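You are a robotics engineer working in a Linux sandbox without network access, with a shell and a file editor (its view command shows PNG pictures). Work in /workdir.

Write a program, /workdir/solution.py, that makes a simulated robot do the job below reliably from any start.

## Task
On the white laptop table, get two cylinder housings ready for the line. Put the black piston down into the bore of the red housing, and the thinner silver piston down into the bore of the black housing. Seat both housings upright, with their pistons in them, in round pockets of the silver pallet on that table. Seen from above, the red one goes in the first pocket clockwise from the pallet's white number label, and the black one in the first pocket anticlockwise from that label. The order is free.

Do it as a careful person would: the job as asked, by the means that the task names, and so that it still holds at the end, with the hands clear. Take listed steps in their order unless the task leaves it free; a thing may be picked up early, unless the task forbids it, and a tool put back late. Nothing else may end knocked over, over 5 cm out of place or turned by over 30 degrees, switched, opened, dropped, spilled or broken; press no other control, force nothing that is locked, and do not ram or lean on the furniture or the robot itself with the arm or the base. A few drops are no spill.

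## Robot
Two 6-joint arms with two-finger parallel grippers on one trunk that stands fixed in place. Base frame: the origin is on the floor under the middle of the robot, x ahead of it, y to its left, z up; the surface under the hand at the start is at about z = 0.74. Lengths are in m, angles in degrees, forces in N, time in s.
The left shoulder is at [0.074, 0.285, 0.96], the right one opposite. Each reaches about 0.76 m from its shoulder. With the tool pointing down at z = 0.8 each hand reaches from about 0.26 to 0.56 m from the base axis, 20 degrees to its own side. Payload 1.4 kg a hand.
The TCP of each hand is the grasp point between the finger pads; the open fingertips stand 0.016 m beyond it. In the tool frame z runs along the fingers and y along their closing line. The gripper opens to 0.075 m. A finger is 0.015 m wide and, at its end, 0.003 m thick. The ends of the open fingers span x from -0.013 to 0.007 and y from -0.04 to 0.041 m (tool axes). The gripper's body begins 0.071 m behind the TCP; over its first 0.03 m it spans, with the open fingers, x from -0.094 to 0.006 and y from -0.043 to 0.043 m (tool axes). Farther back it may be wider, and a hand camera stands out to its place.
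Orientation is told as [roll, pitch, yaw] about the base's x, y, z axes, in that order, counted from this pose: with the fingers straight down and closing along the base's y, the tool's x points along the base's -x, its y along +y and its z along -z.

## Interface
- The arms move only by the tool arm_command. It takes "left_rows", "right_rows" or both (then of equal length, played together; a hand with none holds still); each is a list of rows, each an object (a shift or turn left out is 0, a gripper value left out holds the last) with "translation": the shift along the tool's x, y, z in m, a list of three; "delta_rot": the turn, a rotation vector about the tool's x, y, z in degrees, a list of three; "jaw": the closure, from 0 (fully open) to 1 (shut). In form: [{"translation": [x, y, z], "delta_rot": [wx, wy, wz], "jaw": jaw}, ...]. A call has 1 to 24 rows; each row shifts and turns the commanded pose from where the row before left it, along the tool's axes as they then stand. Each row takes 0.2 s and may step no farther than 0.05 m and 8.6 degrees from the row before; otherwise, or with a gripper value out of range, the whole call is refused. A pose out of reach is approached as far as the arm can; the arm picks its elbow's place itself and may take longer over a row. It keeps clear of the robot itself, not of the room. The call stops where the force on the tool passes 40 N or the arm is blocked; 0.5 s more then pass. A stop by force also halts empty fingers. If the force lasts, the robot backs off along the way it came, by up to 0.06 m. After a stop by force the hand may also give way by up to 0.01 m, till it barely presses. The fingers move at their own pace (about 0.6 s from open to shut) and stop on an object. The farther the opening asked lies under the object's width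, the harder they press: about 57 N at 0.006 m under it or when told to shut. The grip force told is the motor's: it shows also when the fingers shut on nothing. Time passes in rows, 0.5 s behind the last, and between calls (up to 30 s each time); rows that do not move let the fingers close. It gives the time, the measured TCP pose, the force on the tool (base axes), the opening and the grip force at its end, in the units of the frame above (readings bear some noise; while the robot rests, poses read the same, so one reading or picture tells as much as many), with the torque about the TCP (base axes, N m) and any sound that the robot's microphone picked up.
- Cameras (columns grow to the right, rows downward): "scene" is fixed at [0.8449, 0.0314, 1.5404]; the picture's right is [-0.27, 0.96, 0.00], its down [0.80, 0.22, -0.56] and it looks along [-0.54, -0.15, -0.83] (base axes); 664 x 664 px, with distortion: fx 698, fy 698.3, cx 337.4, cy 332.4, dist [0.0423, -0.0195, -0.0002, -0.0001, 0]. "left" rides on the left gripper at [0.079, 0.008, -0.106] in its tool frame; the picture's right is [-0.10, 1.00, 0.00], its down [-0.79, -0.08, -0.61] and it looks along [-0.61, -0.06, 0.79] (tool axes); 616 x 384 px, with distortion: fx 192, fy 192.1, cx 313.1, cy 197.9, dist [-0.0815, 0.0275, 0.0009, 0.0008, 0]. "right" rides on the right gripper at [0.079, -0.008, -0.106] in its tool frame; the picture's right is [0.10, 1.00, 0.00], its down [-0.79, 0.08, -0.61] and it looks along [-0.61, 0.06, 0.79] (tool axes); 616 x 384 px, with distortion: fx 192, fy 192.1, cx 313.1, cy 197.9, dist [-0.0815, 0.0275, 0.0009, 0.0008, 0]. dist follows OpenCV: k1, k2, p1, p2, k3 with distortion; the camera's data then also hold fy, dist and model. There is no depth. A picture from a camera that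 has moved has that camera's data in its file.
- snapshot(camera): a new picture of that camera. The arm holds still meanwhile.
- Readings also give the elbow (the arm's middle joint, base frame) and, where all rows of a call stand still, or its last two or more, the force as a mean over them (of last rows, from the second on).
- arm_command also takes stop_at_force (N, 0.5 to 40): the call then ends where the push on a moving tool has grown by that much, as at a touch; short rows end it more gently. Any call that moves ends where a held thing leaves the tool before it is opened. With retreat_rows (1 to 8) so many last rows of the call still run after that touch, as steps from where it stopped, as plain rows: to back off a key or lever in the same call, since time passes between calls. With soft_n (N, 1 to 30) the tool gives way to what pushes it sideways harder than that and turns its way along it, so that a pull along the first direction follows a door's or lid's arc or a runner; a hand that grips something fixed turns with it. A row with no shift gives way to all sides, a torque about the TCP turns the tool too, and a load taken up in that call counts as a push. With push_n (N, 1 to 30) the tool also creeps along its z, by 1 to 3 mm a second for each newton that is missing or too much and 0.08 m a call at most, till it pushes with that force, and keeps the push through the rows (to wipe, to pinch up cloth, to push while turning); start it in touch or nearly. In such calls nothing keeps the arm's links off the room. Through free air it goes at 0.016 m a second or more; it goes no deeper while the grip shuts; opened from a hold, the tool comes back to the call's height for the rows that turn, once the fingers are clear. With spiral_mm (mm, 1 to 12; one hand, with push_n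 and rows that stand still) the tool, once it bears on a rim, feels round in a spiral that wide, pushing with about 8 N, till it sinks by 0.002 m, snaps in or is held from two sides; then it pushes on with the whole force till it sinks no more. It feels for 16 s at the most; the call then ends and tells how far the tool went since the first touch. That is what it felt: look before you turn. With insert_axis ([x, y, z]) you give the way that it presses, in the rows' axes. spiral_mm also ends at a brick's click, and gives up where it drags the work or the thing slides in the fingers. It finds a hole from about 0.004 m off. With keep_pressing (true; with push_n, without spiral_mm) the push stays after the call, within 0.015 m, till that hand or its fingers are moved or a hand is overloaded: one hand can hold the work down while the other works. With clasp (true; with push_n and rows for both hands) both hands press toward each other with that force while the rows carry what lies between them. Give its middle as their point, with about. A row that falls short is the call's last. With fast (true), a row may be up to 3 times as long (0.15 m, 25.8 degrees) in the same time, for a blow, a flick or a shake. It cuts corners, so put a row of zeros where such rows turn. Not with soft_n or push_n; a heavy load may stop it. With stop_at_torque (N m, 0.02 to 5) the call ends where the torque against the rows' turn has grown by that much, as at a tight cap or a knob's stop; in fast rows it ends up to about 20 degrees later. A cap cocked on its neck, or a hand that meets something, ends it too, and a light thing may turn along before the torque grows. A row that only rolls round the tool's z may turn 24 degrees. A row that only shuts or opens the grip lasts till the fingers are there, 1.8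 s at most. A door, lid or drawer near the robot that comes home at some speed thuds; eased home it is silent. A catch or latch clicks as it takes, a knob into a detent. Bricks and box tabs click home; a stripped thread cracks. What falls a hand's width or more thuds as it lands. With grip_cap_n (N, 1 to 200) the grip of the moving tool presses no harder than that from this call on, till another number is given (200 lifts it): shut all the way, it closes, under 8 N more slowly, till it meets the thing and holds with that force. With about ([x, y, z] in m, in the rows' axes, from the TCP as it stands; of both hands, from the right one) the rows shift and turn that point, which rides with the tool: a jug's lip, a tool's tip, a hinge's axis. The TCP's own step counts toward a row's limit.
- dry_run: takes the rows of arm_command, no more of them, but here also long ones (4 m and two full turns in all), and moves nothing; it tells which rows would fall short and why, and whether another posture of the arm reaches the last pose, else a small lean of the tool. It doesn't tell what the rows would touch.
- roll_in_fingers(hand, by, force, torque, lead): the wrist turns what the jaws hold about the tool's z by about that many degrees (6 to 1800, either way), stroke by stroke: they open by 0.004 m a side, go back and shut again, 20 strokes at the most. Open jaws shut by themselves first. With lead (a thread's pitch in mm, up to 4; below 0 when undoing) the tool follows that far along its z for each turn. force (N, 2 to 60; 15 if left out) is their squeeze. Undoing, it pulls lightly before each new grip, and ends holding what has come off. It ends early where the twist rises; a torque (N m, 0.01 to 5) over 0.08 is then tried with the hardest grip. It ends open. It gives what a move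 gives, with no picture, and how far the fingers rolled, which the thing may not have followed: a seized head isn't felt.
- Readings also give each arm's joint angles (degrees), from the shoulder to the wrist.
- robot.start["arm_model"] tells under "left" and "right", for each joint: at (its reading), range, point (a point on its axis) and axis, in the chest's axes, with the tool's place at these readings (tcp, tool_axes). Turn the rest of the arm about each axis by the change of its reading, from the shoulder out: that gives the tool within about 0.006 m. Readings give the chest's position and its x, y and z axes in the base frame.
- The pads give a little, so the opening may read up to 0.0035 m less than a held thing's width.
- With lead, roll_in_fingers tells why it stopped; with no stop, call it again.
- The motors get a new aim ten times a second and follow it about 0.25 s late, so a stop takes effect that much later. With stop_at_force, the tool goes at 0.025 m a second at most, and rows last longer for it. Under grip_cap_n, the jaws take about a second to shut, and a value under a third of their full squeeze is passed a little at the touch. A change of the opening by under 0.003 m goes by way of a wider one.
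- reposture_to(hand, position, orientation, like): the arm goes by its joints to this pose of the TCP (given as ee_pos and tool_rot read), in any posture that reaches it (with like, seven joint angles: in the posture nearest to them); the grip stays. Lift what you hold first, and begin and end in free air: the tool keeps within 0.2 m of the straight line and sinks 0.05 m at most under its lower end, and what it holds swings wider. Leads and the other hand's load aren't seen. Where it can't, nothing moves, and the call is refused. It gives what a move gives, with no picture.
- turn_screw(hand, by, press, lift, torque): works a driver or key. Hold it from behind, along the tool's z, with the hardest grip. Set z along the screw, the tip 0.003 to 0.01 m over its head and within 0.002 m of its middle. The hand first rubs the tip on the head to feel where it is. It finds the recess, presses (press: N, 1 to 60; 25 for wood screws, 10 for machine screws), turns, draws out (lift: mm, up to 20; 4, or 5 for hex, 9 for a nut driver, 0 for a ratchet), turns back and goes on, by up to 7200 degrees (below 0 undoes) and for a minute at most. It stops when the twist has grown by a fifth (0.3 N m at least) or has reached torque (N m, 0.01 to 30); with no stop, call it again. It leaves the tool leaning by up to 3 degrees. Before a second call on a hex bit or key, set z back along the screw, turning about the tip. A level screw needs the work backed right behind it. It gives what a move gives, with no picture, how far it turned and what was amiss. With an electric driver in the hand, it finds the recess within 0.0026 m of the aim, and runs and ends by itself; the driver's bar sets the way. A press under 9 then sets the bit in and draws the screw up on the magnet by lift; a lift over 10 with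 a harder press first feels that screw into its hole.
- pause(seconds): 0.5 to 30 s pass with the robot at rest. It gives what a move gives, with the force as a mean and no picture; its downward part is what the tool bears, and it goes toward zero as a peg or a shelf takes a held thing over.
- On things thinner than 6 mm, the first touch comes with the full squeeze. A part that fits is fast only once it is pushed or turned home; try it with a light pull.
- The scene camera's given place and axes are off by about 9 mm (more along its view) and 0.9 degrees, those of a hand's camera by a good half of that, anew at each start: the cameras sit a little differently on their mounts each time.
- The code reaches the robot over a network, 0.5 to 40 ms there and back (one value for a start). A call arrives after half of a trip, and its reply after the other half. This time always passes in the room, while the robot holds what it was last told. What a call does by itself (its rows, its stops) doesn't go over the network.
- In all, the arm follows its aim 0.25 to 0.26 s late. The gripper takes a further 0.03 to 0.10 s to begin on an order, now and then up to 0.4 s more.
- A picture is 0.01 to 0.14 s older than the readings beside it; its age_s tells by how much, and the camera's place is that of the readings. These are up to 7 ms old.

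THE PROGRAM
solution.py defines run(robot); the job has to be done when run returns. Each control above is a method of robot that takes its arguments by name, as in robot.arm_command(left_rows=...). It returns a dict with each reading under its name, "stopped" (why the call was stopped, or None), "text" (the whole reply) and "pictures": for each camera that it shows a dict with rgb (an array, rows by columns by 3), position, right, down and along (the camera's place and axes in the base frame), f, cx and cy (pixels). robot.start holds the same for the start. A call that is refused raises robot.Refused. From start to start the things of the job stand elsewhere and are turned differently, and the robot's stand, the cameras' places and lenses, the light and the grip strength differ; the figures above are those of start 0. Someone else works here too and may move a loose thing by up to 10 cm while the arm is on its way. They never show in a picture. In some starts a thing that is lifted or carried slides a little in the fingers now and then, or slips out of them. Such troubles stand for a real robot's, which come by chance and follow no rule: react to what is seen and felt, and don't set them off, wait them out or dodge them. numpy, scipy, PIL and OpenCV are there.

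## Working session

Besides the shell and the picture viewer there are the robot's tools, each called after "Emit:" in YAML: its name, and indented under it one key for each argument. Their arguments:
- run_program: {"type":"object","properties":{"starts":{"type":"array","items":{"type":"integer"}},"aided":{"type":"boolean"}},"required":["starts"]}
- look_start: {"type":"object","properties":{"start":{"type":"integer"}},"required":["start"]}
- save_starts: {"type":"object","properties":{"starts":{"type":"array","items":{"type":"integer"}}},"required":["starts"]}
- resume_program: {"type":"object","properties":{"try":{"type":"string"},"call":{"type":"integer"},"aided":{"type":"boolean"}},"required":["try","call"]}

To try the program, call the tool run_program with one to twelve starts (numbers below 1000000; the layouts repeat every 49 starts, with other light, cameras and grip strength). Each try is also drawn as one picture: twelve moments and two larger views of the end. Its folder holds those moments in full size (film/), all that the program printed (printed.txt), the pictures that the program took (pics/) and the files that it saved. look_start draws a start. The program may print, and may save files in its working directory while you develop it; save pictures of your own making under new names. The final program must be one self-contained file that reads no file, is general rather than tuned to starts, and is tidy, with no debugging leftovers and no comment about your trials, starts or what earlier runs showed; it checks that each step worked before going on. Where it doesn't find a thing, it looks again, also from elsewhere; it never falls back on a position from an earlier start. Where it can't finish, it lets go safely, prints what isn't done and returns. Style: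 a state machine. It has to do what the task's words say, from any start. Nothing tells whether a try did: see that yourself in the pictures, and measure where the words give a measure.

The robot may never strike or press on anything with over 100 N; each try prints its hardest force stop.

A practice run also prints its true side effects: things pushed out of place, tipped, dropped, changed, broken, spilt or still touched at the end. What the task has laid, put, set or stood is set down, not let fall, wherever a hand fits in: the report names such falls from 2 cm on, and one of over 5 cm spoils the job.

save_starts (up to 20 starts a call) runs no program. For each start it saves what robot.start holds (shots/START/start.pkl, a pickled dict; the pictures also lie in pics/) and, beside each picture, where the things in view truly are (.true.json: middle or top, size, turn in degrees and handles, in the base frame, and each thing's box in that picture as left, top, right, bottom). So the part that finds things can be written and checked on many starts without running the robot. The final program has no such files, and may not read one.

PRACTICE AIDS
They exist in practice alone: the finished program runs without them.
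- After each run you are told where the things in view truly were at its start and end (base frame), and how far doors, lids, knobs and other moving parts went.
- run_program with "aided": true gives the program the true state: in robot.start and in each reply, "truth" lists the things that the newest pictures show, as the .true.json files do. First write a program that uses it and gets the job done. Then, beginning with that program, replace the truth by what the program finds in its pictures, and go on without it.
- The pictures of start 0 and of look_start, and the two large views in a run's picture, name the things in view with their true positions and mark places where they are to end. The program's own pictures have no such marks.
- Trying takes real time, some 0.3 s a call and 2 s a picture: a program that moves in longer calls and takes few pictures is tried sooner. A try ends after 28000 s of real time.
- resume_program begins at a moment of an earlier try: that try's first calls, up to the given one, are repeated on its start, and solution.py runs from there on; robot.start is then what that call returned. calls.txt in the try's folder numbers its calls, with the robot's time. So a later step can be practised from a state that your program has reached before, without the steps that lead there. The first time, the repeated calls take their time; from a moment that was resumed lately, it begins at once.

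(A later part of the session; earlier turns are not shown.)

```bash
cd /workdir/dev; cat src/60_plan.py
```

```text
# ---------------------------------------------------------------- planning
# A hold is the pose of a held part in the tool frame. The pads keep the part's axis in their plane, so a
# hold has one angle, its lean: how far the fingers lean from the vertical when the part is upright.

OPENING = {"housing": 58 * MM, "piston": 24 * MM}
RELEASE = {"housing": 58 * MM, "piston": 12 * MM}                   # wider, fingers in a bore would grip it from inside
FINGERTIP_Z = 16 * MM
FAR, NEAR, AT_PART = range(3)                                       # the stops on the way to a grasp
STAND_OFFS = np.array([60, 28, 0]) * MM

# Spheres (x, y, z, radius in mm) that fill a finger, with y counted outward from its pad, and the hand.
FINGER_SPHERES = np.array(
    [(x, size, z, size) for xs, z, size in (((-1, 5), 14.5, 1.7), ((-7, -1, 4.5), 8, 2.3), ((-16, -6, 4), 0, 2.8),
                                            ((-25, -11, 3), -11, 4), ((-35, -16, 2), -24, 5.5), ((-49, -24, 0), -39, 8),
                                            ((-84, -62, -32, -2), -57, 11)) for x in xs]) * MM
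HAND_SPHERES = np.array(
    [(x, y, -77, 11) for x in (-83, -63, -43, -23, -3) for y in (-33, -11, 11, 33) if abs(y) > 20 or abs(x + 43) > 30]
    + [(x, y, z, 3) for x in (-91, 4) for y in (-40, 40) for z in (-73, -84)]
    + [(-44, 0, z, 31) for z in (-105, -130)] + [(-80, 0, -96, 17)] + [(x, 0, -124, 7) for x in range(0, 75, 15)]) * MM
CAMERA_SPHERE = np.array([0, 0, -18, 19]) * MM

# A part goes into its hole tilted: it lands short of the hole and slides toward its low edge till that edge
# finds the far wall. Each step gives its foot's place ahead of and above the pocket's floor or the bore's mouth,
# and the share of the tilt. From the landing on they aim beyond what the part can reach, so the soft arm presses.
SLIDES = {"housing": np.array([(-7, 14, 1), (-7, 1, 1), (0, -1, 1), (7, -2, 1), (3, -5, 0)]) * [MM, MM, 1],
          "piston": np.array([(-6, 10, 1), (-6, -3, 1), (1, -6, 1), (4, -10, 1), (0.5, -10, 0.35)]) * [MM, MM, 1]}
SLIDE_TILTS = {"housing": {8: 0, -8: 8}, "piston": {20: 0, 12: 0.3, 28: 0.3, -14: 1.5}}       # degrees: cost
SKEWS = {"housing": np.radians([0, 8]), "piston": np.radians([0, 8, 16, 25, 35, 45])}
DETOUR_COST = 6.0
# The ranges of a bent grasp: the tool's azimuth, lean and roll; where the pads meet the part, across and from their
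# tips; the slant of the first draw back; and the shift and the turn of the second.
BENT_GRASP = np.r_[np.radians([(-200, 200), (0, 75), (-200, 200)]), np.array([(-7, 3), (3, 6)]) * MM,
                   np.radians([(-80, 80)]), np.array([(-70, 70), (-70, 70), (0, 70)]) * MM, np.radians([(-25, 25)] * 3)]
HARD_GRASP, HOPELESS_GRASP = 6.0, 60.0                              # costs


def skew_cost(skew):
    return (skew / (12 * DEG)) ** 2


def lean_of(axes_in_tool):
    return np.arctan2(-axes_in_tool[..., 0], -axes_in_tool[..., 2])


def hold_with(origin, lean):
    return frame(origin, tool_axes(0, lean, 0).T)


def squared_up(part, hold):
    """The hold as the closed pads make it: centred between them, with the part's axis in their plane."""
    turned = hold_with(np.zeros(3), lean_of(hold[:3, 2]))
    return shifted(turned, carry(hold, part.grip_point) * [1, 0, 1] - carry(turned, part.grip_point))


def finger_height(hold):
    """How far the fingertips stay above the foot of a held part."""
    return carry(inverse(hold), Fingers.corners)[:, 2].min()


def load_spheres(part, hold):
    """Spheres that fill a held part, in the tool frame."""
    size = 4 * MM
    around = (part.radius - size) * heading(np.arange(8) * 45 * DEG)
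    levels = (size,) if part.kind == "piston" else (size, part.height - size)
    points = np.vstack([around + z * Z for z in levels])
    return np.c_[carry(hold, points), np.full(len(points), size)]


@dataclass
class Grasp:
    cost: float
    stops: np.ndarray           # poses of the tool on the way in, counted from the part's grip point

    @property
    def axes(self):
        return self.stops[..., AT_PART, :3, :3]

    def tool(self, part, pose, stop=AT_PART):
        return shifted(self.stops[..., stop, :, :], carry(pose, part.grip_point))


@dataclass
class Slide:
    cost: float
    spin: float                 # bearing of the hand
    plane: float                # bearing of the plane in which the arm bends
    tilt: float

    def tool(self, hold, target, step):
        ahead, up, share = step
        origin = target + np.asarray(np.sign(self.tilt) * ahead)[..., None] * heading(self.plane) + up * Z
        axes = turns(Z, self.plane) @ turns(Y, share * self.tilt) @ turns(Z, self.spin - self.plane)
        return frame(origin, axes) @ inverse(hold)

    def progress(self, foot, target):
        """How far a part's foot is ahead of and above the target."""
        return np.sign(self.tilt) * (foot - target) @ heading(self.plane), (foot - target)[2]


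@dataclass
class SetDown:
    cost: float
    pose: np.ndarray            # of the part as it touches the table


class Planner:
    """Chooses poses and ways for one arm that keep clear of all that the world holds."""

    def __init__(self, arm, world):
        self.arm, self.world = arm, world

    def strain(self, postures, opening, margins, without=(), load=np.zeros((0, 4)), near_lid=False):
        """Cost of postures for coming near things and joint limits; infinite where they touch or are out of reach.

        `margins` are the gaps wished for at the fingers with their load, and at the rest of the arm.
        """
        costs = joint_strain(postures - self.arm.offsets[:6])
        for stop in self.arm.stopped_at:
            costs += 4 * np.nan_to_num(np.exp(-0.5 * (length(postures - stop) / (8 * DEG)) ** 2))
        valid = np.isfinite(costs)
        links = link_frames(self.arm.base, postures[valid])
        fingers = [(FINGER_SPHERES + [0, opening / 2, 0, 0]) * [1, side, 1, 1] for side in (-1, 1)]
        camera = np.r_[carry(self.arm.mount, CAMERA_SPHERE[:3]), CAMERA_SPHERE[3]]
        forearm = [(x, 0, FOREARM[2], 0.048) for x in np.linspace(0, FOREARM[0], 5)]
        wrist = [(0, 0, 0, 0.046)] + [(WRIST_LINK, 0, z, 0.036) for z in (0, 0.03, 0.058)]
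        groups = [(links[-1], np.vstack([*fingers, load]), margins[0]), (links[-1], np.vstack([HAND_SPHERES, camera]), margins[1]),
                  (links[2], np.array(forearm), margins[1]), (links[3], np.array(wrist), margins[1])]
        solids = [TABLE, *self.world.obstacles(without)] + [self.world.lid_zone()] * (not near_lid)
        lack = np.zeros((len(solids), valid.sum()))
        for (origins, axes), spheres, wished in groups:
            middle = spheres[:, :3].mean(0)
            size = (length(spheres[:, :3] - middle) + spheres[:, 3]).max()
            for solid, worst in zip(solids, lack):
                near = solid.distance(origins + axes @ middle) < size + wished
                gaps = solid.distance(origins[near, None] + spheres[:, :3] @ axes[near].swapaxes(1, 2)) - spheres[:, 3]
                worst[near] = np.maximum(worst[near], 1 - gaps.min(1) / wished)
        costs[valid] += np.sum(3 * lack ** 2 + 30 * (lack - 0.7).clip(0) + 1000 * (lack - 1).clip(0), 0)
        return costs

    def close_strain(self, tools, opening, most=25, **options):
        """The strain of tool poses for work close to things, with a preference for a straight wrist."""
        postures = solve_joints(self.arm.base, tools)
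        costs = self.strain(postures, opening, (8 * MM, 20 * MM), **options)
        costs += np.nan_to_num(0.5 * postures[..., WRIST_YAW] ** 2 + 0.15 * postures[..., ROLL] ** 2)
        return np.where(costs < most, costs, np.inf)

    def way(self, goal, margin, load=np.zeros((0, 4))):
        """Postures from here to a goal: the straight way in joint angles, raised or drawn in where it must be."""
        arm = self.arm
        line = np.array([arm.joints, *arm.rows_to(arm.joints, goal, 0.55), goal])
        rises = np.array([0, 10, 20, 32, 46, 62, 80, 100, 125, 155, 190, 230]) * MM
        pulls = np.array([0, 20, 45, 80, 125]) * MM
        shifts = rises[:, None, None] * Z - pulls[:, None] * heading(line[:, SWING])[:, None, None]
        tools = shifted(tool_pose(arm.base, line)[:, None, None], shifts)
        postures = solve_joints(arm.base, tools)
        postures[:, 0, 0] = line
        costs = self.strain(postures, arm.width, (margin, margin + 10 * MM), load=load)
        costs[[0, -1], 0, 0] = 0
        nodes, edges = np.arange(costs.size).reshape(costs.shape), []
        for step in itertools.product((0, 1), (-1, 0, 1), (-1, 0, 1)):
            here, there = (tuple(slice(max(sign * d, 0), n + min(sign * d, 0)) for d, n in zip(step, costs.shape)) for sign in (-1, 1))
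            distance = length(tools[there][..., :3, 3] - tools[here][..., :3, 3]) + 0.01
            edges.append(np.stack([distance * (1 + costs[here] + costs[there]), nodes[here], nodes[there]]).reshape(3, -1))
        weights, starts, ends = np.hstack(edges)[:, np.isfinite(np.hstack(edges)[0])]
        graph = sparse.csr_matrix((weights, (starts.astype(int), ends.astype(int))), (costs.size,) * 2)
        before, route = dijkstra(graph, indices=0, return_predecessors=True)[1], [nodes[-1, 0, 0]]
        while route[-1] > 0:
            route.append(before[route[-1]])
        if route[-1] < 0 or costs.flat[route].max() > max(60, 1.2 * costs[1, 0, 0]):
            return None
        return list(postures.reshape(-1, 6)[route[-2::-1]])

    def viewpoint(self, target, distance, lean, roll, side, margin, load):
        """A posture from which the hand's camera sees a place from about this distance, or None.

        `side` is how far the hand is wished to point aside from the line from the shoulder to the place.
        """
        arm = self.arm
        rolls = [0] if len(load) else span(60 * DEG, 30 * DEG)
        aside, leans, rolled, farther = grid(span(90 * DEG, 15 * DEG), np.arange(-20, 51, 5) * DEG, rolls, [1, 1.2, 1.5, 1.9]).T
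        axes = tool_axes(bearing(target - arm.base) + aside, leans, roll + rolled)
        sights = (axes @ unit(np.array([-0.33, 0, 1]))) * distance * farther[:, None]
        postures = solve_joints(arm.base, frame(target - sights - axes @ arm.mount[:3, 3], axes))
        costs = self.strain(postures, arm.width, (margin, margin), load=load)
        costs += (aside - side) ** 2 + 3 * (leans - lean) ** 2 + 3 * rolled ** 2 + 2 * (farther - 1)
        costs += 12 * screened(self.world.obstacles(), target - sights, target)
        return postures[costs.argmin()] if costs.min() < 16 else None

    def slide(self, part, hold):
        """The best way to slide a part that is held so into its place, or None."""
        target = self.entry(part)
        aside, tilts = grid(span(100 * DEG, 10 * DEG), list(SLIDE_TILTS[part.kind])).T
        spins = bearing(target - self.arm.base) + aside
        planes = np.nan_to_num(solve_joints(self.arm.base, frame(target, turns(Z, spins)) @ inverse(hold), stretch=True)[:, SWING])
        slides, steps = Slide(0, spins, planes, tilts * DEG), SLIDES[part.kind]
        sunk = steps[-1] * [0, part.kind == "piston", 1]
        without = [part, self.world.housing_for.get(part)]
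        costs = np.max([self.close_strain(slides.tool(hold, target, step), OPENING[part.kind], without=without)
                        for step in (steps[0] + [0, 0.02, 0], steps[0], steps[0] + [0.015, -0.009, 0], sunk)], 0)
        lean = lean_of(hold[:3, 2]) - tilts * DEG
        costs += [SLIDE_TILTS[part.kind][tilt] for tilt in tilts] + 2 * (lean - 15 * DEG) ** 2 + 0.5 * aside ** 2
        costs += (min(lean_of(hold[:3, 2]) / DEG + 8, 0) / 6) ** 2      # the camera would look along the part's axis
        best = costs.argmin()
        return Slide(costs[best], spins[best], planes[best], tilts[best] * DEG) if np.isfinite(costs[best]) else None

    def entry(self, part):
        """The place from which the steps of a part's slide are counted."""
        seat = self.world.seat(part)[:3, 3]
        return seat if part.kind == "housing" else seat + (RED_HOUSING.height - BORE_FLOOR) * Z

    def free_spots(self, part):
        """A few places on the table, well within reach, where a part can be set down and taken again."""
        spots = carry(self.world.cell, grid(np.arange(0.06, 0.35, 0.02), np.arange(-0.06, 0.39, 0.02), [0.005]))
        gaps = np.min([solid.distance(spots) for solid in self.world.obstacles([part])], 0) - part.radius
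        costs = 30 * (0.05 - gaps).clip(0) + 6 * np.abs(length((spots - self.arm.base)[:, :2]) - 0.41)
        chosen = []
        for spot in spots[np.argsort(costs)][np.sort(costs) < 1.5]:
            if all(length(spot - other) > 0.07 for other in chosen):
                chosen.append(spot)
        return chosen[:4]

    def set_down(self, part, hold):
        """The best way to put a held part on the table: so that it comes to stand upright, or else on its side."""
        lying = part.lying_tilt
        options = [(tilt * DEG, (tilt / 20) ** 2) for tilt in range(-30, 31, 10)] + [(-lying, DETOUR_COST), (lying, DETOUR_COST)]
        poses, costs = [], []
        for rank, spot in enumerate(self.free_spots(part)):
            for (tilt, cost), aside in itertools.product(options, span(150 * DEG, 30 * DEG)):
                axes = turn((bearing(spot - self.arm.base) + aside) * Z) @ turn(tilt * Y)
                poses.append(frame(part.resting(spot, axes[:, 2], TABLE_Z)[:3, 3], axes))
                costs.append(cost + 0.1 * rank + (abs(tilt) == lying) * abs(np.cos(aside)))
        if not poses:
            return None
        tools = np.array(poses) @ inverse(hold)
        costs += np.max([self.close_strain(shifted(tools, up * Z), OPENING[part.kind], without=[part]) for up in (0, 0.04)], 0)
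        return SetDown(costs.min(), poses[costs.argmin()]) if np.isfinite(costs.min()) else None

    def blindness(self, tools, place, opening):
        """For each pose of the tool, the share of a small thing at a place that the hand's camera would not see."""
        in_tool = (ball(place, 8 * MM) - tools[:, None, :3, 3]) @ tools[:, :3, :3]
        behind_things = screened(self.world.obstacles(), (tools @ self.arm.mount)[:, :3, 3], place)
        return np.maximum(behind_things, 1 - self.arm.would_show(in_tool, opening).mean(-1))

    def grasp_costs(self, part, grasps, most=25):
        """What each of an array of grasps costs at the part, on the way in, for a poor view and for being skew."""
        pose, opening = self.world.parts[part], OPENING[part.kind]
        strain = functools.partial(self.close_strain, most=most, without=[part], near_lid=True)
        costs = strain(grasps.tool(part, pose), opening)
        left = np.isfinite(costs)
        if left.any():
            far, near, at_part = (grasps.tool(part, pose, stop)[left] for stop in (FAR, NEAR, AT_PART))
            way_in = np.array([between(at_part, near, 0.5), *(between(near, far, third / 3) for third in range(3))])
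            costs[left] = (np.maximum(costs[left], strain(at_part, part.grip_width))
                           + 0.7 * strain(way_in, opening).max(0) + 0.3 * strain(far, opening, near_lid=False)
                           + 1.5 * self.blindness(near, part.middle(pose), opening)
                           + 12 * self.blindness(far, part.middle(pose), opening))
        for failed in self.world.failed_grips[part]:
            costs += 1.5 * np.exp(4 * (np.sum(grasps.axes * failed, (1, 2)) - 3))
        return costs + skew_cost(np.arcsin(grasps.axes[:, :, 1] @ pose[:3, 2]))

    def grasps(self, part, skew):
        """For each lean at which a part can be taken, the best straight grasp whose closing line is so skew to it."""
        pose, found = self.world.parts[part], {}
        aside, leans, skews = grid(span(175 * DEG, 7 * DEG), span(145 * DEG, 5 * DEG), sorted({-skew, skew})).T
        spins = bearing(pose[:3, 3] - self.arm.base) + aside
        axes = upright_to(pose[:3, 2]) @ turns(Z, spins) @ turns(X, skews) @ tool_axes(0, leans, 0)
        downward = axes[:, 2, 2] < -0.45
        axes, leans = axes[downward, None], leans[downward]
        for (bite, shallow), slant in itertools.product(((6 * MM, 0), (3 * MM, 1.5)), (0, 3)):
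            away = unit(Z - slant * axes[..., 2] - axes[..., 1] * axes[..., 2:, 1])
            stops = frame(STAND_OFFS[:, None] * away - axes[..., 2] * (FINGERTIP_Z - bite), axes)
            costs = self.grasp_costs(part, Grasp(0, stops)) + shallow + 0.07 * slant
            for index in np.flatnonzero(np.isfinite(costs)):
                if leans[index] not in found or costs[index] < found[leans[index]].cost:
                    found[leans[index]] = Grasp(costs[index], stops[index])
        return sorted(found.values(), key=lambda grasp: grasp.cost)

    def bent_grasps(self, part, choices):
        """The grasps and bent ways in that rows of choices, within BENT_GRASP, stand for; each with its cost."""
        azimuth, lean, roll, off_middle, bite, slant = choices[:, :6].T
        axes = tool_axes(azimuth, lean, roll)
        at_part = frame(-off_middle[:, None] * axes[..., 0] - (FINGERTIP_Z - bite)[:, None] * axes[..., 2], axes)
        near = shifted(at_part, -STAND_OFFS[NEAR] * (axes @ turns(Y, slant))[..., 2])
        grasps = Grasp(0, np.stack([twisted(near, choices[:, 6:]), near, at_part], 1))
        costs = self.grasp_costs(part, grasps, np.inf)
        costs += 0.5 * (6 * MM - bite) / MM + (off_middle / (4 * MM)) ** 2 + np.sum(choices[:, 9:] ** 2, 1) / 0.3
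        return replace(grasps, cost=costs)

    def bent_grasp(self, part, seed):
        """A grasp for a narrow place, found by scattering tries ever more closely round the best ones so far."""
        random, (low, high) = np.random.default_rng(seed), BENT_GRASP.T
        choices = random.uniform(low, high, (40000, len(low)))
        for spread in np.geomspace(0.15, 0.01, 30):
            grasps = self.bent_grasps(part, choices)
            order = np.argsort(grasps.cost)[:25]
            steps = random.normal(0, spread, (500, len(low))) * (high - low) * (random.random((500, len(low))) < 0.35)
            choices = np.r_[choices[order], (random.choice(choices[order], 500) + steps).clip(low, high)]
        return Grasp(grasps.cost[order[0]], grasps.stops[order[0]])

    def onward(self, part, hold, detour):
        """The better of sliding a held part into its place and setting it down for a new grip, or None."""
        slide = self.slide(part, hold)
        if slide and slide.cost < detour:
            return slide
        down = self.set_down(part, hold)
        steps = [slide, down and replace(down, cost=down.cost + detour)]
        return min(filter(None, steps), key=lambda step: step.cost, default=None)

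    def with_onward(self, part, grasp, detour):
        """The grasp with the cost of the best putting down that it allows added to its own."""
        pose = self.world.parts[part]
        step = self.onward(part, squared_up(part, inverse(grasp.tool(part, pose)) @ pose), detour)
        return replace(grasp, cost=grasp.cost + (step.cost if step else np.inf))

    def grasp(self, part, detour, bent_too):
        """The grasp that is best together with the putting down that it allows; its cost is infinite if none will do."""
        best, by_cost = Grasp(np.inf, None), operator.attrgetter("cost")
        for skew in SKEWS[part.kind]:
            for grasp in self.grasps(part, skew) if skew_cost(skew) + 1 < best.cost else []:
                if grasp.cost < best.cost:
                    best = min(best, self.with_onward(part, grasp, detour), key=by_cost)
        if bent_too and part.kind == "piston" and best.cost > HARD_GRASP + detour:
            grasp = min((self.bent_grasp(part, seed) for seed in range(3)), key=by_cost)
            if grasp.cost < HOPELESS_GRASP:
                best = min(best, self.with_onward(part, grasp, detour), key=by_cost)
        return best

    def still_suits(self, grasp, part, planned):
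        """Whether a grasp that was planned for one pose of a part will do for the pose that it has now."""
        pose = self.world.parts[part]
        if length(pose[:3, 3] - planned[:3, 3]) > 20 * MM or angle_between(pose[:3, 2], planned[:3, 2]) > 6 * DEG:
            return False
        return self.grasp_costs(part, replace(grasp, stops=grasp.stops[None]), np.inf)[0] < grasp.cost + 3
```

```bash
cd /workdir/dev; cat src/55_world.py src/40_arm.py; sed -n 1,200p src/10_kinematics.py
```

```text
# ---------------------------------------------------------------- what stands where

@dataclass
class Solid:
    """A box, or a cylinder about its z axis: the pose of its middle and its half sizes."""
    pose: np.ndarray
    half: np.ndarray
    is_round: bool = False

    def distance(self, points):
        local = np.abs((points - self.pose[:3, 3]) @ self.pose[:3, :3])
        beyond = [local[..., axis] - self.half[axis] for axis in range(3)]
        if self.is_round:
            beyond[:2] = [np.hypot(local[..., 0], local[..., 1]) - self.half[0]]
        return np.sqrt(sum(gap.clip(0) ** 2 for gap in beyond)) + np.maximum.reduce(beyond).clip(None, 0)

    def blocks(self, starts, ends):
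        """Whether the straight ways between these points pass through it; a cylinder counts as a box."""
        start, step = (starts - self.pose[:3, 3]) @ self.pose[:3, :3], (ends - starts) @ self.pose[:3, :3] + 1e-12
        near, far = np.sort([(-self.half - start) / step, (self.half - start) / step], 0)
        return np.maximum(near.max(-1), 0) < np.minimum(far.min(-1), 1)


def box(pose, low, high):
    """A box by two opposite corners, in mm in a frame."""
    low, high = np.array(low) * MM, np.array(high) * MM
    return Solid(pose @ frame((low + high) / 2), (high - low) / 2)


TABLE = box(frame(TABLE_Z * Z), (-900, -1200, -200), (1500, 1200, 0))
HOUSING_TOP_Z = Pallet.top_z - Pallet.pocket_depth + RED_HOUSING.height
FLOORS = (TABLE_Z, Pallet.top_z, HOUSING_TOP_Z, TABLE_Z + Cell.laptop_height)


class World:
    """The poses of the cell, the pallet and the parts, as far as they are known."""
    pocket_sides = {RED_HOUSING: -1, BLACK_HOUSING: 1}      # clockwise and anticlockwise from the label
    housing_for = {BLACK_PISTON: RED_HOUSING, SILVER_PISTON: BLACK_HOUSING}

    def __init__(self):
        self.cell = self.pallet = None
        self.parts = {}
        self.placed = set()
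        self.ends_told = set()                      # housings of which it has been seen which end is open
        self.failed_grips = defaultdict(list)       # of each part, the tool's axes
        self.false_finds = defaultdict(list)        # of each part, places where it proved not to be

    def seat(self, part):
        """The pose in which a part is to end."""
        if part.kind == "housing":
            return self.pallet @ frame([*Pallet.pocket * [1, self.pocket_sides[part]], -Pallet.pocket_depth])
        housing = self.housing_for[part]
        return (self.parts[housing] if housing in self.placed else self.seat(housing)) @ frame(BORE_FLOOR * Z)

    def over_pallet(self, place):
        return self.pallet is not None and np.all(np.abs(carry(inverse(self.pallet), place)[:2]) < Pallet.half_size)

    def on_pallet(self):
        return {part: pose for part, pose in self.parts.items() if self.over_pallet(part.middle(pose))}

    def move_pallet(self, pose):
        """Take a new pose of the pallet; what stands on it goes with it."""
        pose = levelled(pose, Pallet.top_z)
        for part, before in self.on_pallet().items():
            self.parts[part] = pose @ inverse(self.pallet) @ before
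        self.pallet = pose

    def floor_at(self, place):
        """Height of what a part would stand on at a place; None off the table."""
        if self.over_pallet(place):
            seated = self.placed.intersection(self.pocket_sides)
            taken = any(length((self.seat(housing)[:3, 3] - place)[:2]) < housing.radius for housing in seated)
            return HOUSING_TOP_Z if taken else Pallet.top_z
        spot = tuple(map(float, carry(inverse(self.cell), place)[:2]))
        for area, height in ((Cell.laptop, Cell.laptop_height), (Cell.table, 0)):
            if cv2.pointPolygonTest(np.float32(area), spot, False) > 0:
                return TABLE_Z + height
        return None

    def furniture(self):
        """The laptop with its lid, plug and lead, the next station, and the robot's own beam, trunk and shoulders."""
        solids = [box(self.cell, (-370, -12, 0), (0, 250, 24)),
                  box(self.cell @ Laptop.lid, (-370, -4, -4), (0, 250, 7)),
                  box(self.cell, (0, 152, 0), (36, 168, 30)),
                  box(self.cell, (445, -500, -200), (1200, 290, 85)),
                  box(self.cell, (520, -500, 0), (1200, 290, 250)),
                  box(frame(), (-60, -425, 825), (190, 425, 895)),
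                  box(frame(), (-60, -60, 825), (60, 60, 1400)),
                  *(Solid(frame([0.06, y, 0.985]), np.array([0.07, 0.07, 0.095]), True) for y in (-0.3, 0.3))]
        for start, end in zip(Cell.lead, Cell.lead[1:]):
            stretch = self.cell @ frame([*start, 0], turn(bearing(end - start) * Z))
            solids.append(box(stretch, (0, -4, 0), (length(end - start) / MM, 4, 15 if start[0] < 0.1 else 10)))
        return solids

    def lid_zone(self):
        """The space round and under the laptop's lid, which the hand enters only on the way to a grasp."""
        return box(self.cell @ Laptop.lid, (-370, -4, -14), (12, 262, 200))

    def obstacles(self, without=()):
        """All that stands on or over the table: the furniture, the pallet and the parts."""
        solids = self.furniture()
        if self.pallet is not None:
            solids.append(box(self.pallet, (*-Pallet.half_size / MM, -41), (*Pallet.half_size / MM, 0)))
        for part, pose in self.parts.items():
            if part not in without:
                half = np.array([part.radius, part.radius, 0.5 * part.height])
                solids.append(Solid(pose @ frame(half[2] * Z), half, True))
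        return solids


def ball(place, size):
    return place + size * np.r_[np.eye(3), -np.eye(3)]


def screened(solids, eyes, place, size=10 * MM):
    """For each eye, the share of a ball round a place that those solids hide which are not at the place itself."""
    others = [solid for solid in solids if solid.distance(place) > 3 * MM]
    return np.any([solid.blocks(ball(place, size), eyes[..., None, :]) for solid in others], 0).mean(-1)
# ---------------------------------------------------------------- one arm

FULL_OPEN = 0.075
GRIP_FORCE = 30
ROW_SHIFT, ROW_TURN, ROWS_A_CALL = 0.04, 8 * DEG, 24
STICTION = np.array([0.22, 0.7, 0.6, 0.4, 0.3, 0.25]) * DEG     # how far a joint trails its aim
OFFSET_DRIFT, DRIFT_SPAN = 1 * DEG, 50 * DEG                    # how much the offsets change, over how far a move
MOST_DROOP, MOST_SHORTFALL = 1.5 * DEG, 25 * MM                 # of a joint and of the tool, with nothing in the way
SWING, WRIST_YAW, ROLL = 0, 4, 5


class Interrupted(Exception):
    """A move ended early: the arm met something, fell short or lost what it held."""


class Arm:
    """Moves one arm and keeps an estimate of how its true pose differs from the readings.

    `offsets` holds what is to be added to the six joint readings and to the x and y of the shoulder, `doubt` their
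    covariance. They change with the posture, so away from the last picture they fall back to their usual values.
    """

    def __init__(self, robot, side):
        self.robot, self.side = robot, side
        self.shoulder = np.array([*robot.start["arm_model"][side]["point"][0][:2], SHOULDER_Z])
        self.take(robot.start)
        self.aim, self.droop = self.read.copy(), np.zeros(6)
        self.mount = inverse(tool_pose(self.shoulder, self.read)) @ camera_pose(robot.start["pictures"][side])
        self.offsets = np.zeros(8)
        self.doubt = np.diag([3 * DEG] * 6 + [0.015] * 2) ** 2
        self.usual_offsets, self.usual_doubt = self.offsets, self.doubt
        self.calibrated = False
        self.last_seen_at = self.read
        self.stopped_at = []

    def take(self, reply):
        roll, pitch, yaw = np.radians(reply[self.side + "_tool_rot"])
        rotation = turn(yaw * Z) @ turn(pitch * Y) @ turn(roll * X) @ TOOL_DOWN
        self.read = solve_joints(self.shoulder, frame(reply[self.side + "_ee_pos"], rotation), stretch=True)
        self.width, self.told_joints = reply[self.side + "_width"], list(reply[self.side + "_joint angles"])

    @property
    def base(self):
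        return self.shoulder + [*self.offsets[6:], 0]

    @property
    def joints(self):
        return self.read + self.offsets[:6]

    @property
    def tool(self):
        return tool_pose(self.base, self.joints)

    def posture(self, tool):
        """Joint angles for a pose of the tool, or for the nearest that the stretched arm reaches."""
        joints = solve_joints(self.base, tool, stretch=True)
        return np.clip(joints - self.offsets[:6], JOINT_LOW, JOINT_HIGH) + self.offsets[:6]

    def call(self, control, **arguments):
        try:
            reply = control(**arguments)
        except self.robot.Refused as refusal:
            raise Interrupted(str(refusal)) from refusal
        self.take(reply)
        if reply["stopped"] or "out of reach" in reply["text"]:
            self.aim = self.read
            self.stopped_at.append(self.joints)
            raise Interrupted(reply["stopped"] or "out of reach")

    def play(self, rows, **options):
        self.call(self.robot.arm_command, **{self.side + "_rows": rows}, **options)

    def anchor(self):
        """Command the tool's present pose outright. Rows count from the commanded pose, which a stop leaves unknown."""
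        aim = np.clip(self.read + self.droop, JOINT_LOW, JOINT_HIGH)
        pose = tool_pose(self.shoulder, aim)
        angles = Rotation.from_matrix(pose[:3, :3] @ TOOL_DOWN.T).as_euler("xyz", degrees=True)
        self.call(self.robot.reposture_to, hand=self.side, position=pose[:3, 3].tolist(), orientation=angles.tolist(),
                  like=self.told_joints)
        self.aim = aim

    def command(self, aims):
        """Play joint aims, one a row."""
        for first in range(0, len(aims), ROWS_A_CALL):
            batch = aims[first:first + ROWS_A_CALL]
            poses = [tool_pose(self.shoulder, aim) for aim in [self.aim, *batch]]
            steps = [inverse(before) @ after for before, after in zip(poses, poses[1:])]
            self.play([{"translation": step[:3, 3].tolist(), "delta_rot": (turn_of(step[:3, :3]) / DEG).tolist()} for step in steps])
            self.aim = batch[-1]

    def rows_to(self, start, end, pace):
        """Joint aims on the straight line between two postures, in steps that a row may take."""
        for count in itertools.count(1):
            aims = np.linspace(start, end, count + 1)
            origins, axes = link_frames(self.shoulder, aims)[-1]
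            cosines = (np.sum(axes[1:] * axes[:-1], (1, 2)) - 1) / 2
            if length(np.diff(origins, axis=0)).max() <= pace * ROW_SHIFT and cosines.min() >= np.cos(pace * ROW_TURN):
                return list(aims[1:])

    def travel(self, postures, pace, frozen=(), in_air=True):
        """Go through true postures, aiming past each by what the joints' friction holds back.

        In free air, what is missing at the end tells how far the joints droop there.
        """
        aims, start = [self.aim], self.joints
        for before, posture in zip([start, *postures], postures):
            aim = posture - self.offsets[:6] + self.droop + STICTION * np.tanh((posture - before) / (0.15 * DEG))
            aim[list(frozen)] = (self.read + self.droop)[list(frozen)]
            aims += self.rows_to(aims[-1], aim, pace)
        self.command(aims[1:])
        if in_air:
            if length((tool_pose(self.base, postures[-1]) - self.tool)[:3, 3]) > MOST_SHORTFALL:
                self.stopped_at.append(self.joints)
                raise Interrupted("something holds the arm back")
            moved = np.abs(postures[-1] - start) > 0.5 * DEG
            self.droop = (self.droop + 0.6 * moved * (postures[-1] - self.joints)).clip(-MOST_DROOP, MOST_DROOP)

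    def move(self, tool, pace=0.3, in_air=True):
        """Take the tool to a pose nearby on a straight line."""
        start = self.tool
        shares = np.linspace(0, 1, int(length((tool - start)[:3, 3]) / 0.015) + 2)[1:]
        self.travel([self.posture(between(start, tool, share)) for share in shares], pace, in_air=in_air)

    def home_in(self, tool, tolerance):
        """Move to a pose nearby, and once or twice again if the tool comes to rest off it."""
        for _ in range(3):
            if length(tool[:3, 3] - self.tool[:3, 3]) > tolerance:
                self.move(tool, 0.25)

    def rise(self, height):
        self.move(shifted(self.tool, height * Z), in_air=False)

    def nudge(self, point, goal, direction):
        """Bring a point of the tool frame level with a goal along one direction, by shaking a single joint."""
        at_rest = self.read + self.droop
        for _ in range(4):
            place = carry(self.tool, point)
            error = (goal - place) @ direction
            if abs(error) < 0.4 * MM:
                break
            joint = WRIST_YAW if abs(error) < 4 * MM else SWING
            step = error / (jacobian(self.base, self.joints, place)[:3, joint] @ direction)
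            at_rest[joint] = self.read[joint] + self.droop[joint] + step
            swings = np.sign(step) * STICTION[joint] * np.array([3, -2.6, 2.3, -1.9, 1.6, -1.2, 0])
            self.command(list(at_rest + np.outer(swings, np.eye(6)[joint])))

    def set_opening(self, opening):
        """Ease the joints' strain, so that nothing jerks, then move the fingers and wait for them."""
        self.command(self.rows_to(self.aim, self.read + self.droop, 0.5))
        row = {"jaw": float(np.clip(1 - opening / FULL_OPEN, 0, 1))}
        for _ in range(5):
            before = self.width
            self.play([row], grip_cap_n=GRIP_FORCE)
            if abs(self.width - opening) < 1.5 * MM or abs(self.width - before) < 0.4 * MM:
                break

    def keep_calibration(self):
        self.usual_offsets, self.usual_doubt = self.offsets, self.doubt + np.diag([OFFSET_DRIFT] * 6 + [0, 0]) ** 2
        self.calibrated = True

    def look(self):
        picture = self.robot.snapshot(camera=self.side)["pictures"][self.side]
        moved = length((self.read - self.last_seen_at) * [1, 1, 1, 1, 1, 0.5]) + 2 * DEG
        if self.calibrated:
            kept = np.exp(-0.5 * (moved / DRIFT_SPAN) ** 2)
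            self.offsets = kept * self.offsets + (1 - kept) * self.usual_offsets
            self.doubt = kept ** 2 * self.doubt + (1 - kept ** 2) * self.usual_doubt
        else:
            self.doubt = self.doubt + np.diag([OFFSET_DRIFT * moved / DRIFT_SPAN] * 6 + [0, 0]) ** 2
        self.last_seen_at = self.read
        view = View(picture, self.tool @ self.mount)
        Fingers(self.width).hide(view, self.tool)
        return view

    def would_show(self, points, opening):
        """Whether points of the tool frame would be in the hand's picture, with the fingers at this opening."""
        view = View(self.robot.start["pictures"][self.side], self.mount)
        Fingers(opening).hide(view, frame())
        return view.shows(view.project(points), 12)

    def correct(self, view, fit, truth, known, noise):
        """Improve the offsets by a fit whose true pose is known in some components of its twist.

        The view is moved with the arm, and the fit's pose is returned as it then stands.
        """
        seen = inverse(view.pose) @ fit.pose
        slopes = np.c_[jacobian(self.base, self.joints, fit.pose[:3, 3]), np.eye(6, 2)][known]
        spread = slopes @ self.doubt @ slopes.T + (fit.covariance + np.diag(noise) ** 2)[np.ix_(known, known)]
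        gain = self.doubt @ slopes.T @ np.linalg.inv(spread)
        self.offsets = self.offsets + gain @ twist_between(fit.pose, truth)[known]
        self.doubt = self.doubt - gain @ slopes @ self.doubt
        view.pose = self.tool @ self.mount
        return view.pose @ seen

    def find_mount(self, view):
        """Place the camera on the hand from where it sees the open fingers; whether they were clear."""
        fingers, bare = Fingers(self.width), copy.copy(view)
        bare.pose, bare.hidden = self.mount, 0 * view.hidden
        shifts = grid(span(0.016, MM), span(0.016, MM), span(0.012, 3 * MM)) @ self.mount[:3, :3].T
        guess, _ = best_shift(bare, fingers, frame(), shifts)
        fit = fit_outline(bare, fingers, guess, [0.01] * 3 + [0.3 * DEG] * 3, reach=3)
        if fit.support < 0.55:
            return False
        self.mount = inverse(fit.pose) @ self.mount
        view.pose, view.hidden = self.tool @ self.mount, bare.hidden
        fingers.hide(view, self.tool)
        return True
# ---------------------------------------------------------------- kinematics
# Joints are counted as on the right arm: swing, shoulder, elbow, wrist pitch, wrist yaw, roll.

SHOULDER_OUT, SHOULDER_Z = 0.02, 0.96
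UPPER_ARM = 0.264
FOREARM = np.array([0.245, 0.0, 0.06])
WRIST_LINK = 0.074
TCP_FROM_WRIST = np.array([0.044, 0.0, 0.1663])
TOOL_AT_HOME = turn(90 * DEG * Y)
TOOL_DOWN = np.diag([-1.0, 1.0, -1.0])
JOINT_LOW = np.array([-140, -85, 28, -86, -80, -116]) * DEG
JOINT_HIGH = np.array([140, 115, 170, 86, 80, 116]) * DEG
# The last stretch before each limit, and the cost of using it up. A straight elbow is weak along the arm.
JOINT_ZONE = np.array([15, 15, 32, 18, 15, 15]) * DEG
JOINT_COST = np.array([3, 3, 6, 3, 3, 2])


def turns(axis, angles):
    """Rotation matrices about a coordinate axis, for any array of angles."""
    skew = np.cross(np.eye(3), axis)
    angles = np.asarray(angles)[..., None, None]
    return np.eye(3) + np.sin(angles) * skew + (1 - np.cos(angles)) * (skew @ skew)


def link_frames(base, joints):
    """(origin, axes) of the six joints and of the tool; joints may be an array of postures."""
    swing, shoulder, elbow, pitch, yaw, roll = np.moveaxis(joints, -1, 0)
    steps = [(np.zeros(3), Z, swing), (SHOULDER_OUT * X, Y, shoulder), (UPPER_ARM * Z, Y, elbow - 90 * DEG),
             (FOREARM, Y, pitch), (WRIST_LINK * X, -Z, yaw), (np.zeros(3), X, roll)]
    origin, axes, links = base, np.eye(3), []
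    for offset, axis, angle in steps:
        origin = origin + axes @ offset
        axes = axes @ turns(axis, angle)
        links.append((origin, axes))
    axes = axes @ TOOL_AT_HOME
    return links + [(origin + axes @ TCP_FROM_WRIST, axes)]


def tool_pose(base, joints):
    return frame(*link_frames(base, joints)[-1])


def jacobian(base, joints, point):
    """Shift and turn of a point that rides with the tool, per unit turn of each joint."""
    links = link_frames(base, joints)
    axes = [rotation @ axis for (_, rotation), axis in zip(links, (Z, Y, Y, Y, -Z, X))]
    return np.array([np.r_[np.cross(axis, point - origin), axis] for (origin, _), axis in zip(links, axes)]).T


def solve_joints(base, poses, stretch=False):
    """Elbow-up joint angles for a tool pose or an array of them; where the arm is too short, nan or stretched out."""
    rotation = poses[..., :3, :3]
    wrist = poses[..., :3, 3] - rotation @ TCP_FROM_WRIST - base
    swing = np.arctan2(wrist[..., 1], wrist[..., 0])
    rest = turns(Z, -swing) @ rotation @ TOOL_AT_HOME.T
    slope = np.arctan2(-rest[..., 2, 0], rest[..., 0, 0])
    yaw = -np.arcsin(np.clip(rest[..., 1, 0], -1, 1))
    roll = np.arctan2(-rest[..., 1, 2], rest[..., 1, 1])
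    out = length(wrist[..., :2]) - SHOULDER_OUT - WRIST_LINK * np.cos(slope)
    up = wrist[..., 2] + WRIST_LINK * np.sin(slope)
    forearm = length(FOREARM)
    cosine = (out ** 2 + up ** 2 - UPPER_ARM ** 2 - forearm ** 2) / (2 * UPPER_ARM * forearm)
    bend = np.arccos(np.clip(cosine, -1, 1) if stretch else np.where(np.abs(cosine) <= 1, cosine, np.nan))
    shoulder = np.arctan2(out, up) - np.arctan2(forearm * np.sin(bend), UPPER_ARM + forearm * np.cos(bend))
    elbow = bend + np.arctan2(FOREARM[2], FOREARM[0])
    return np.stack([swing, shoulder, elbow, slope - shoulder - elbow + 90 * DEG, yaw, roll], -1)


def joint_strain(joints):
    """Cost of a posture for coming near the joints' limits; infinite where it is out of reach."""
    room = np.nan_to_num(np.minimum(joints - JOINT_LOW, JOINT_HIGH - joints), nan=-1.0)
    return np.where(room.min(-1) > 0, (1 - room / JOINT_ZONE).clip(0) ** 2 @ JOINT_COST, np.inf)


def tool_axes(azimuth, lean, roll):
    """Tool pointing down, rolled about its fingers, then leant so that they point toward `azimuth`."""
    return turns(Z, azimuth) @ turns(Y, -np.asarray(lean)) @ TOOL_DOWN @ turns(Z, roll)
```

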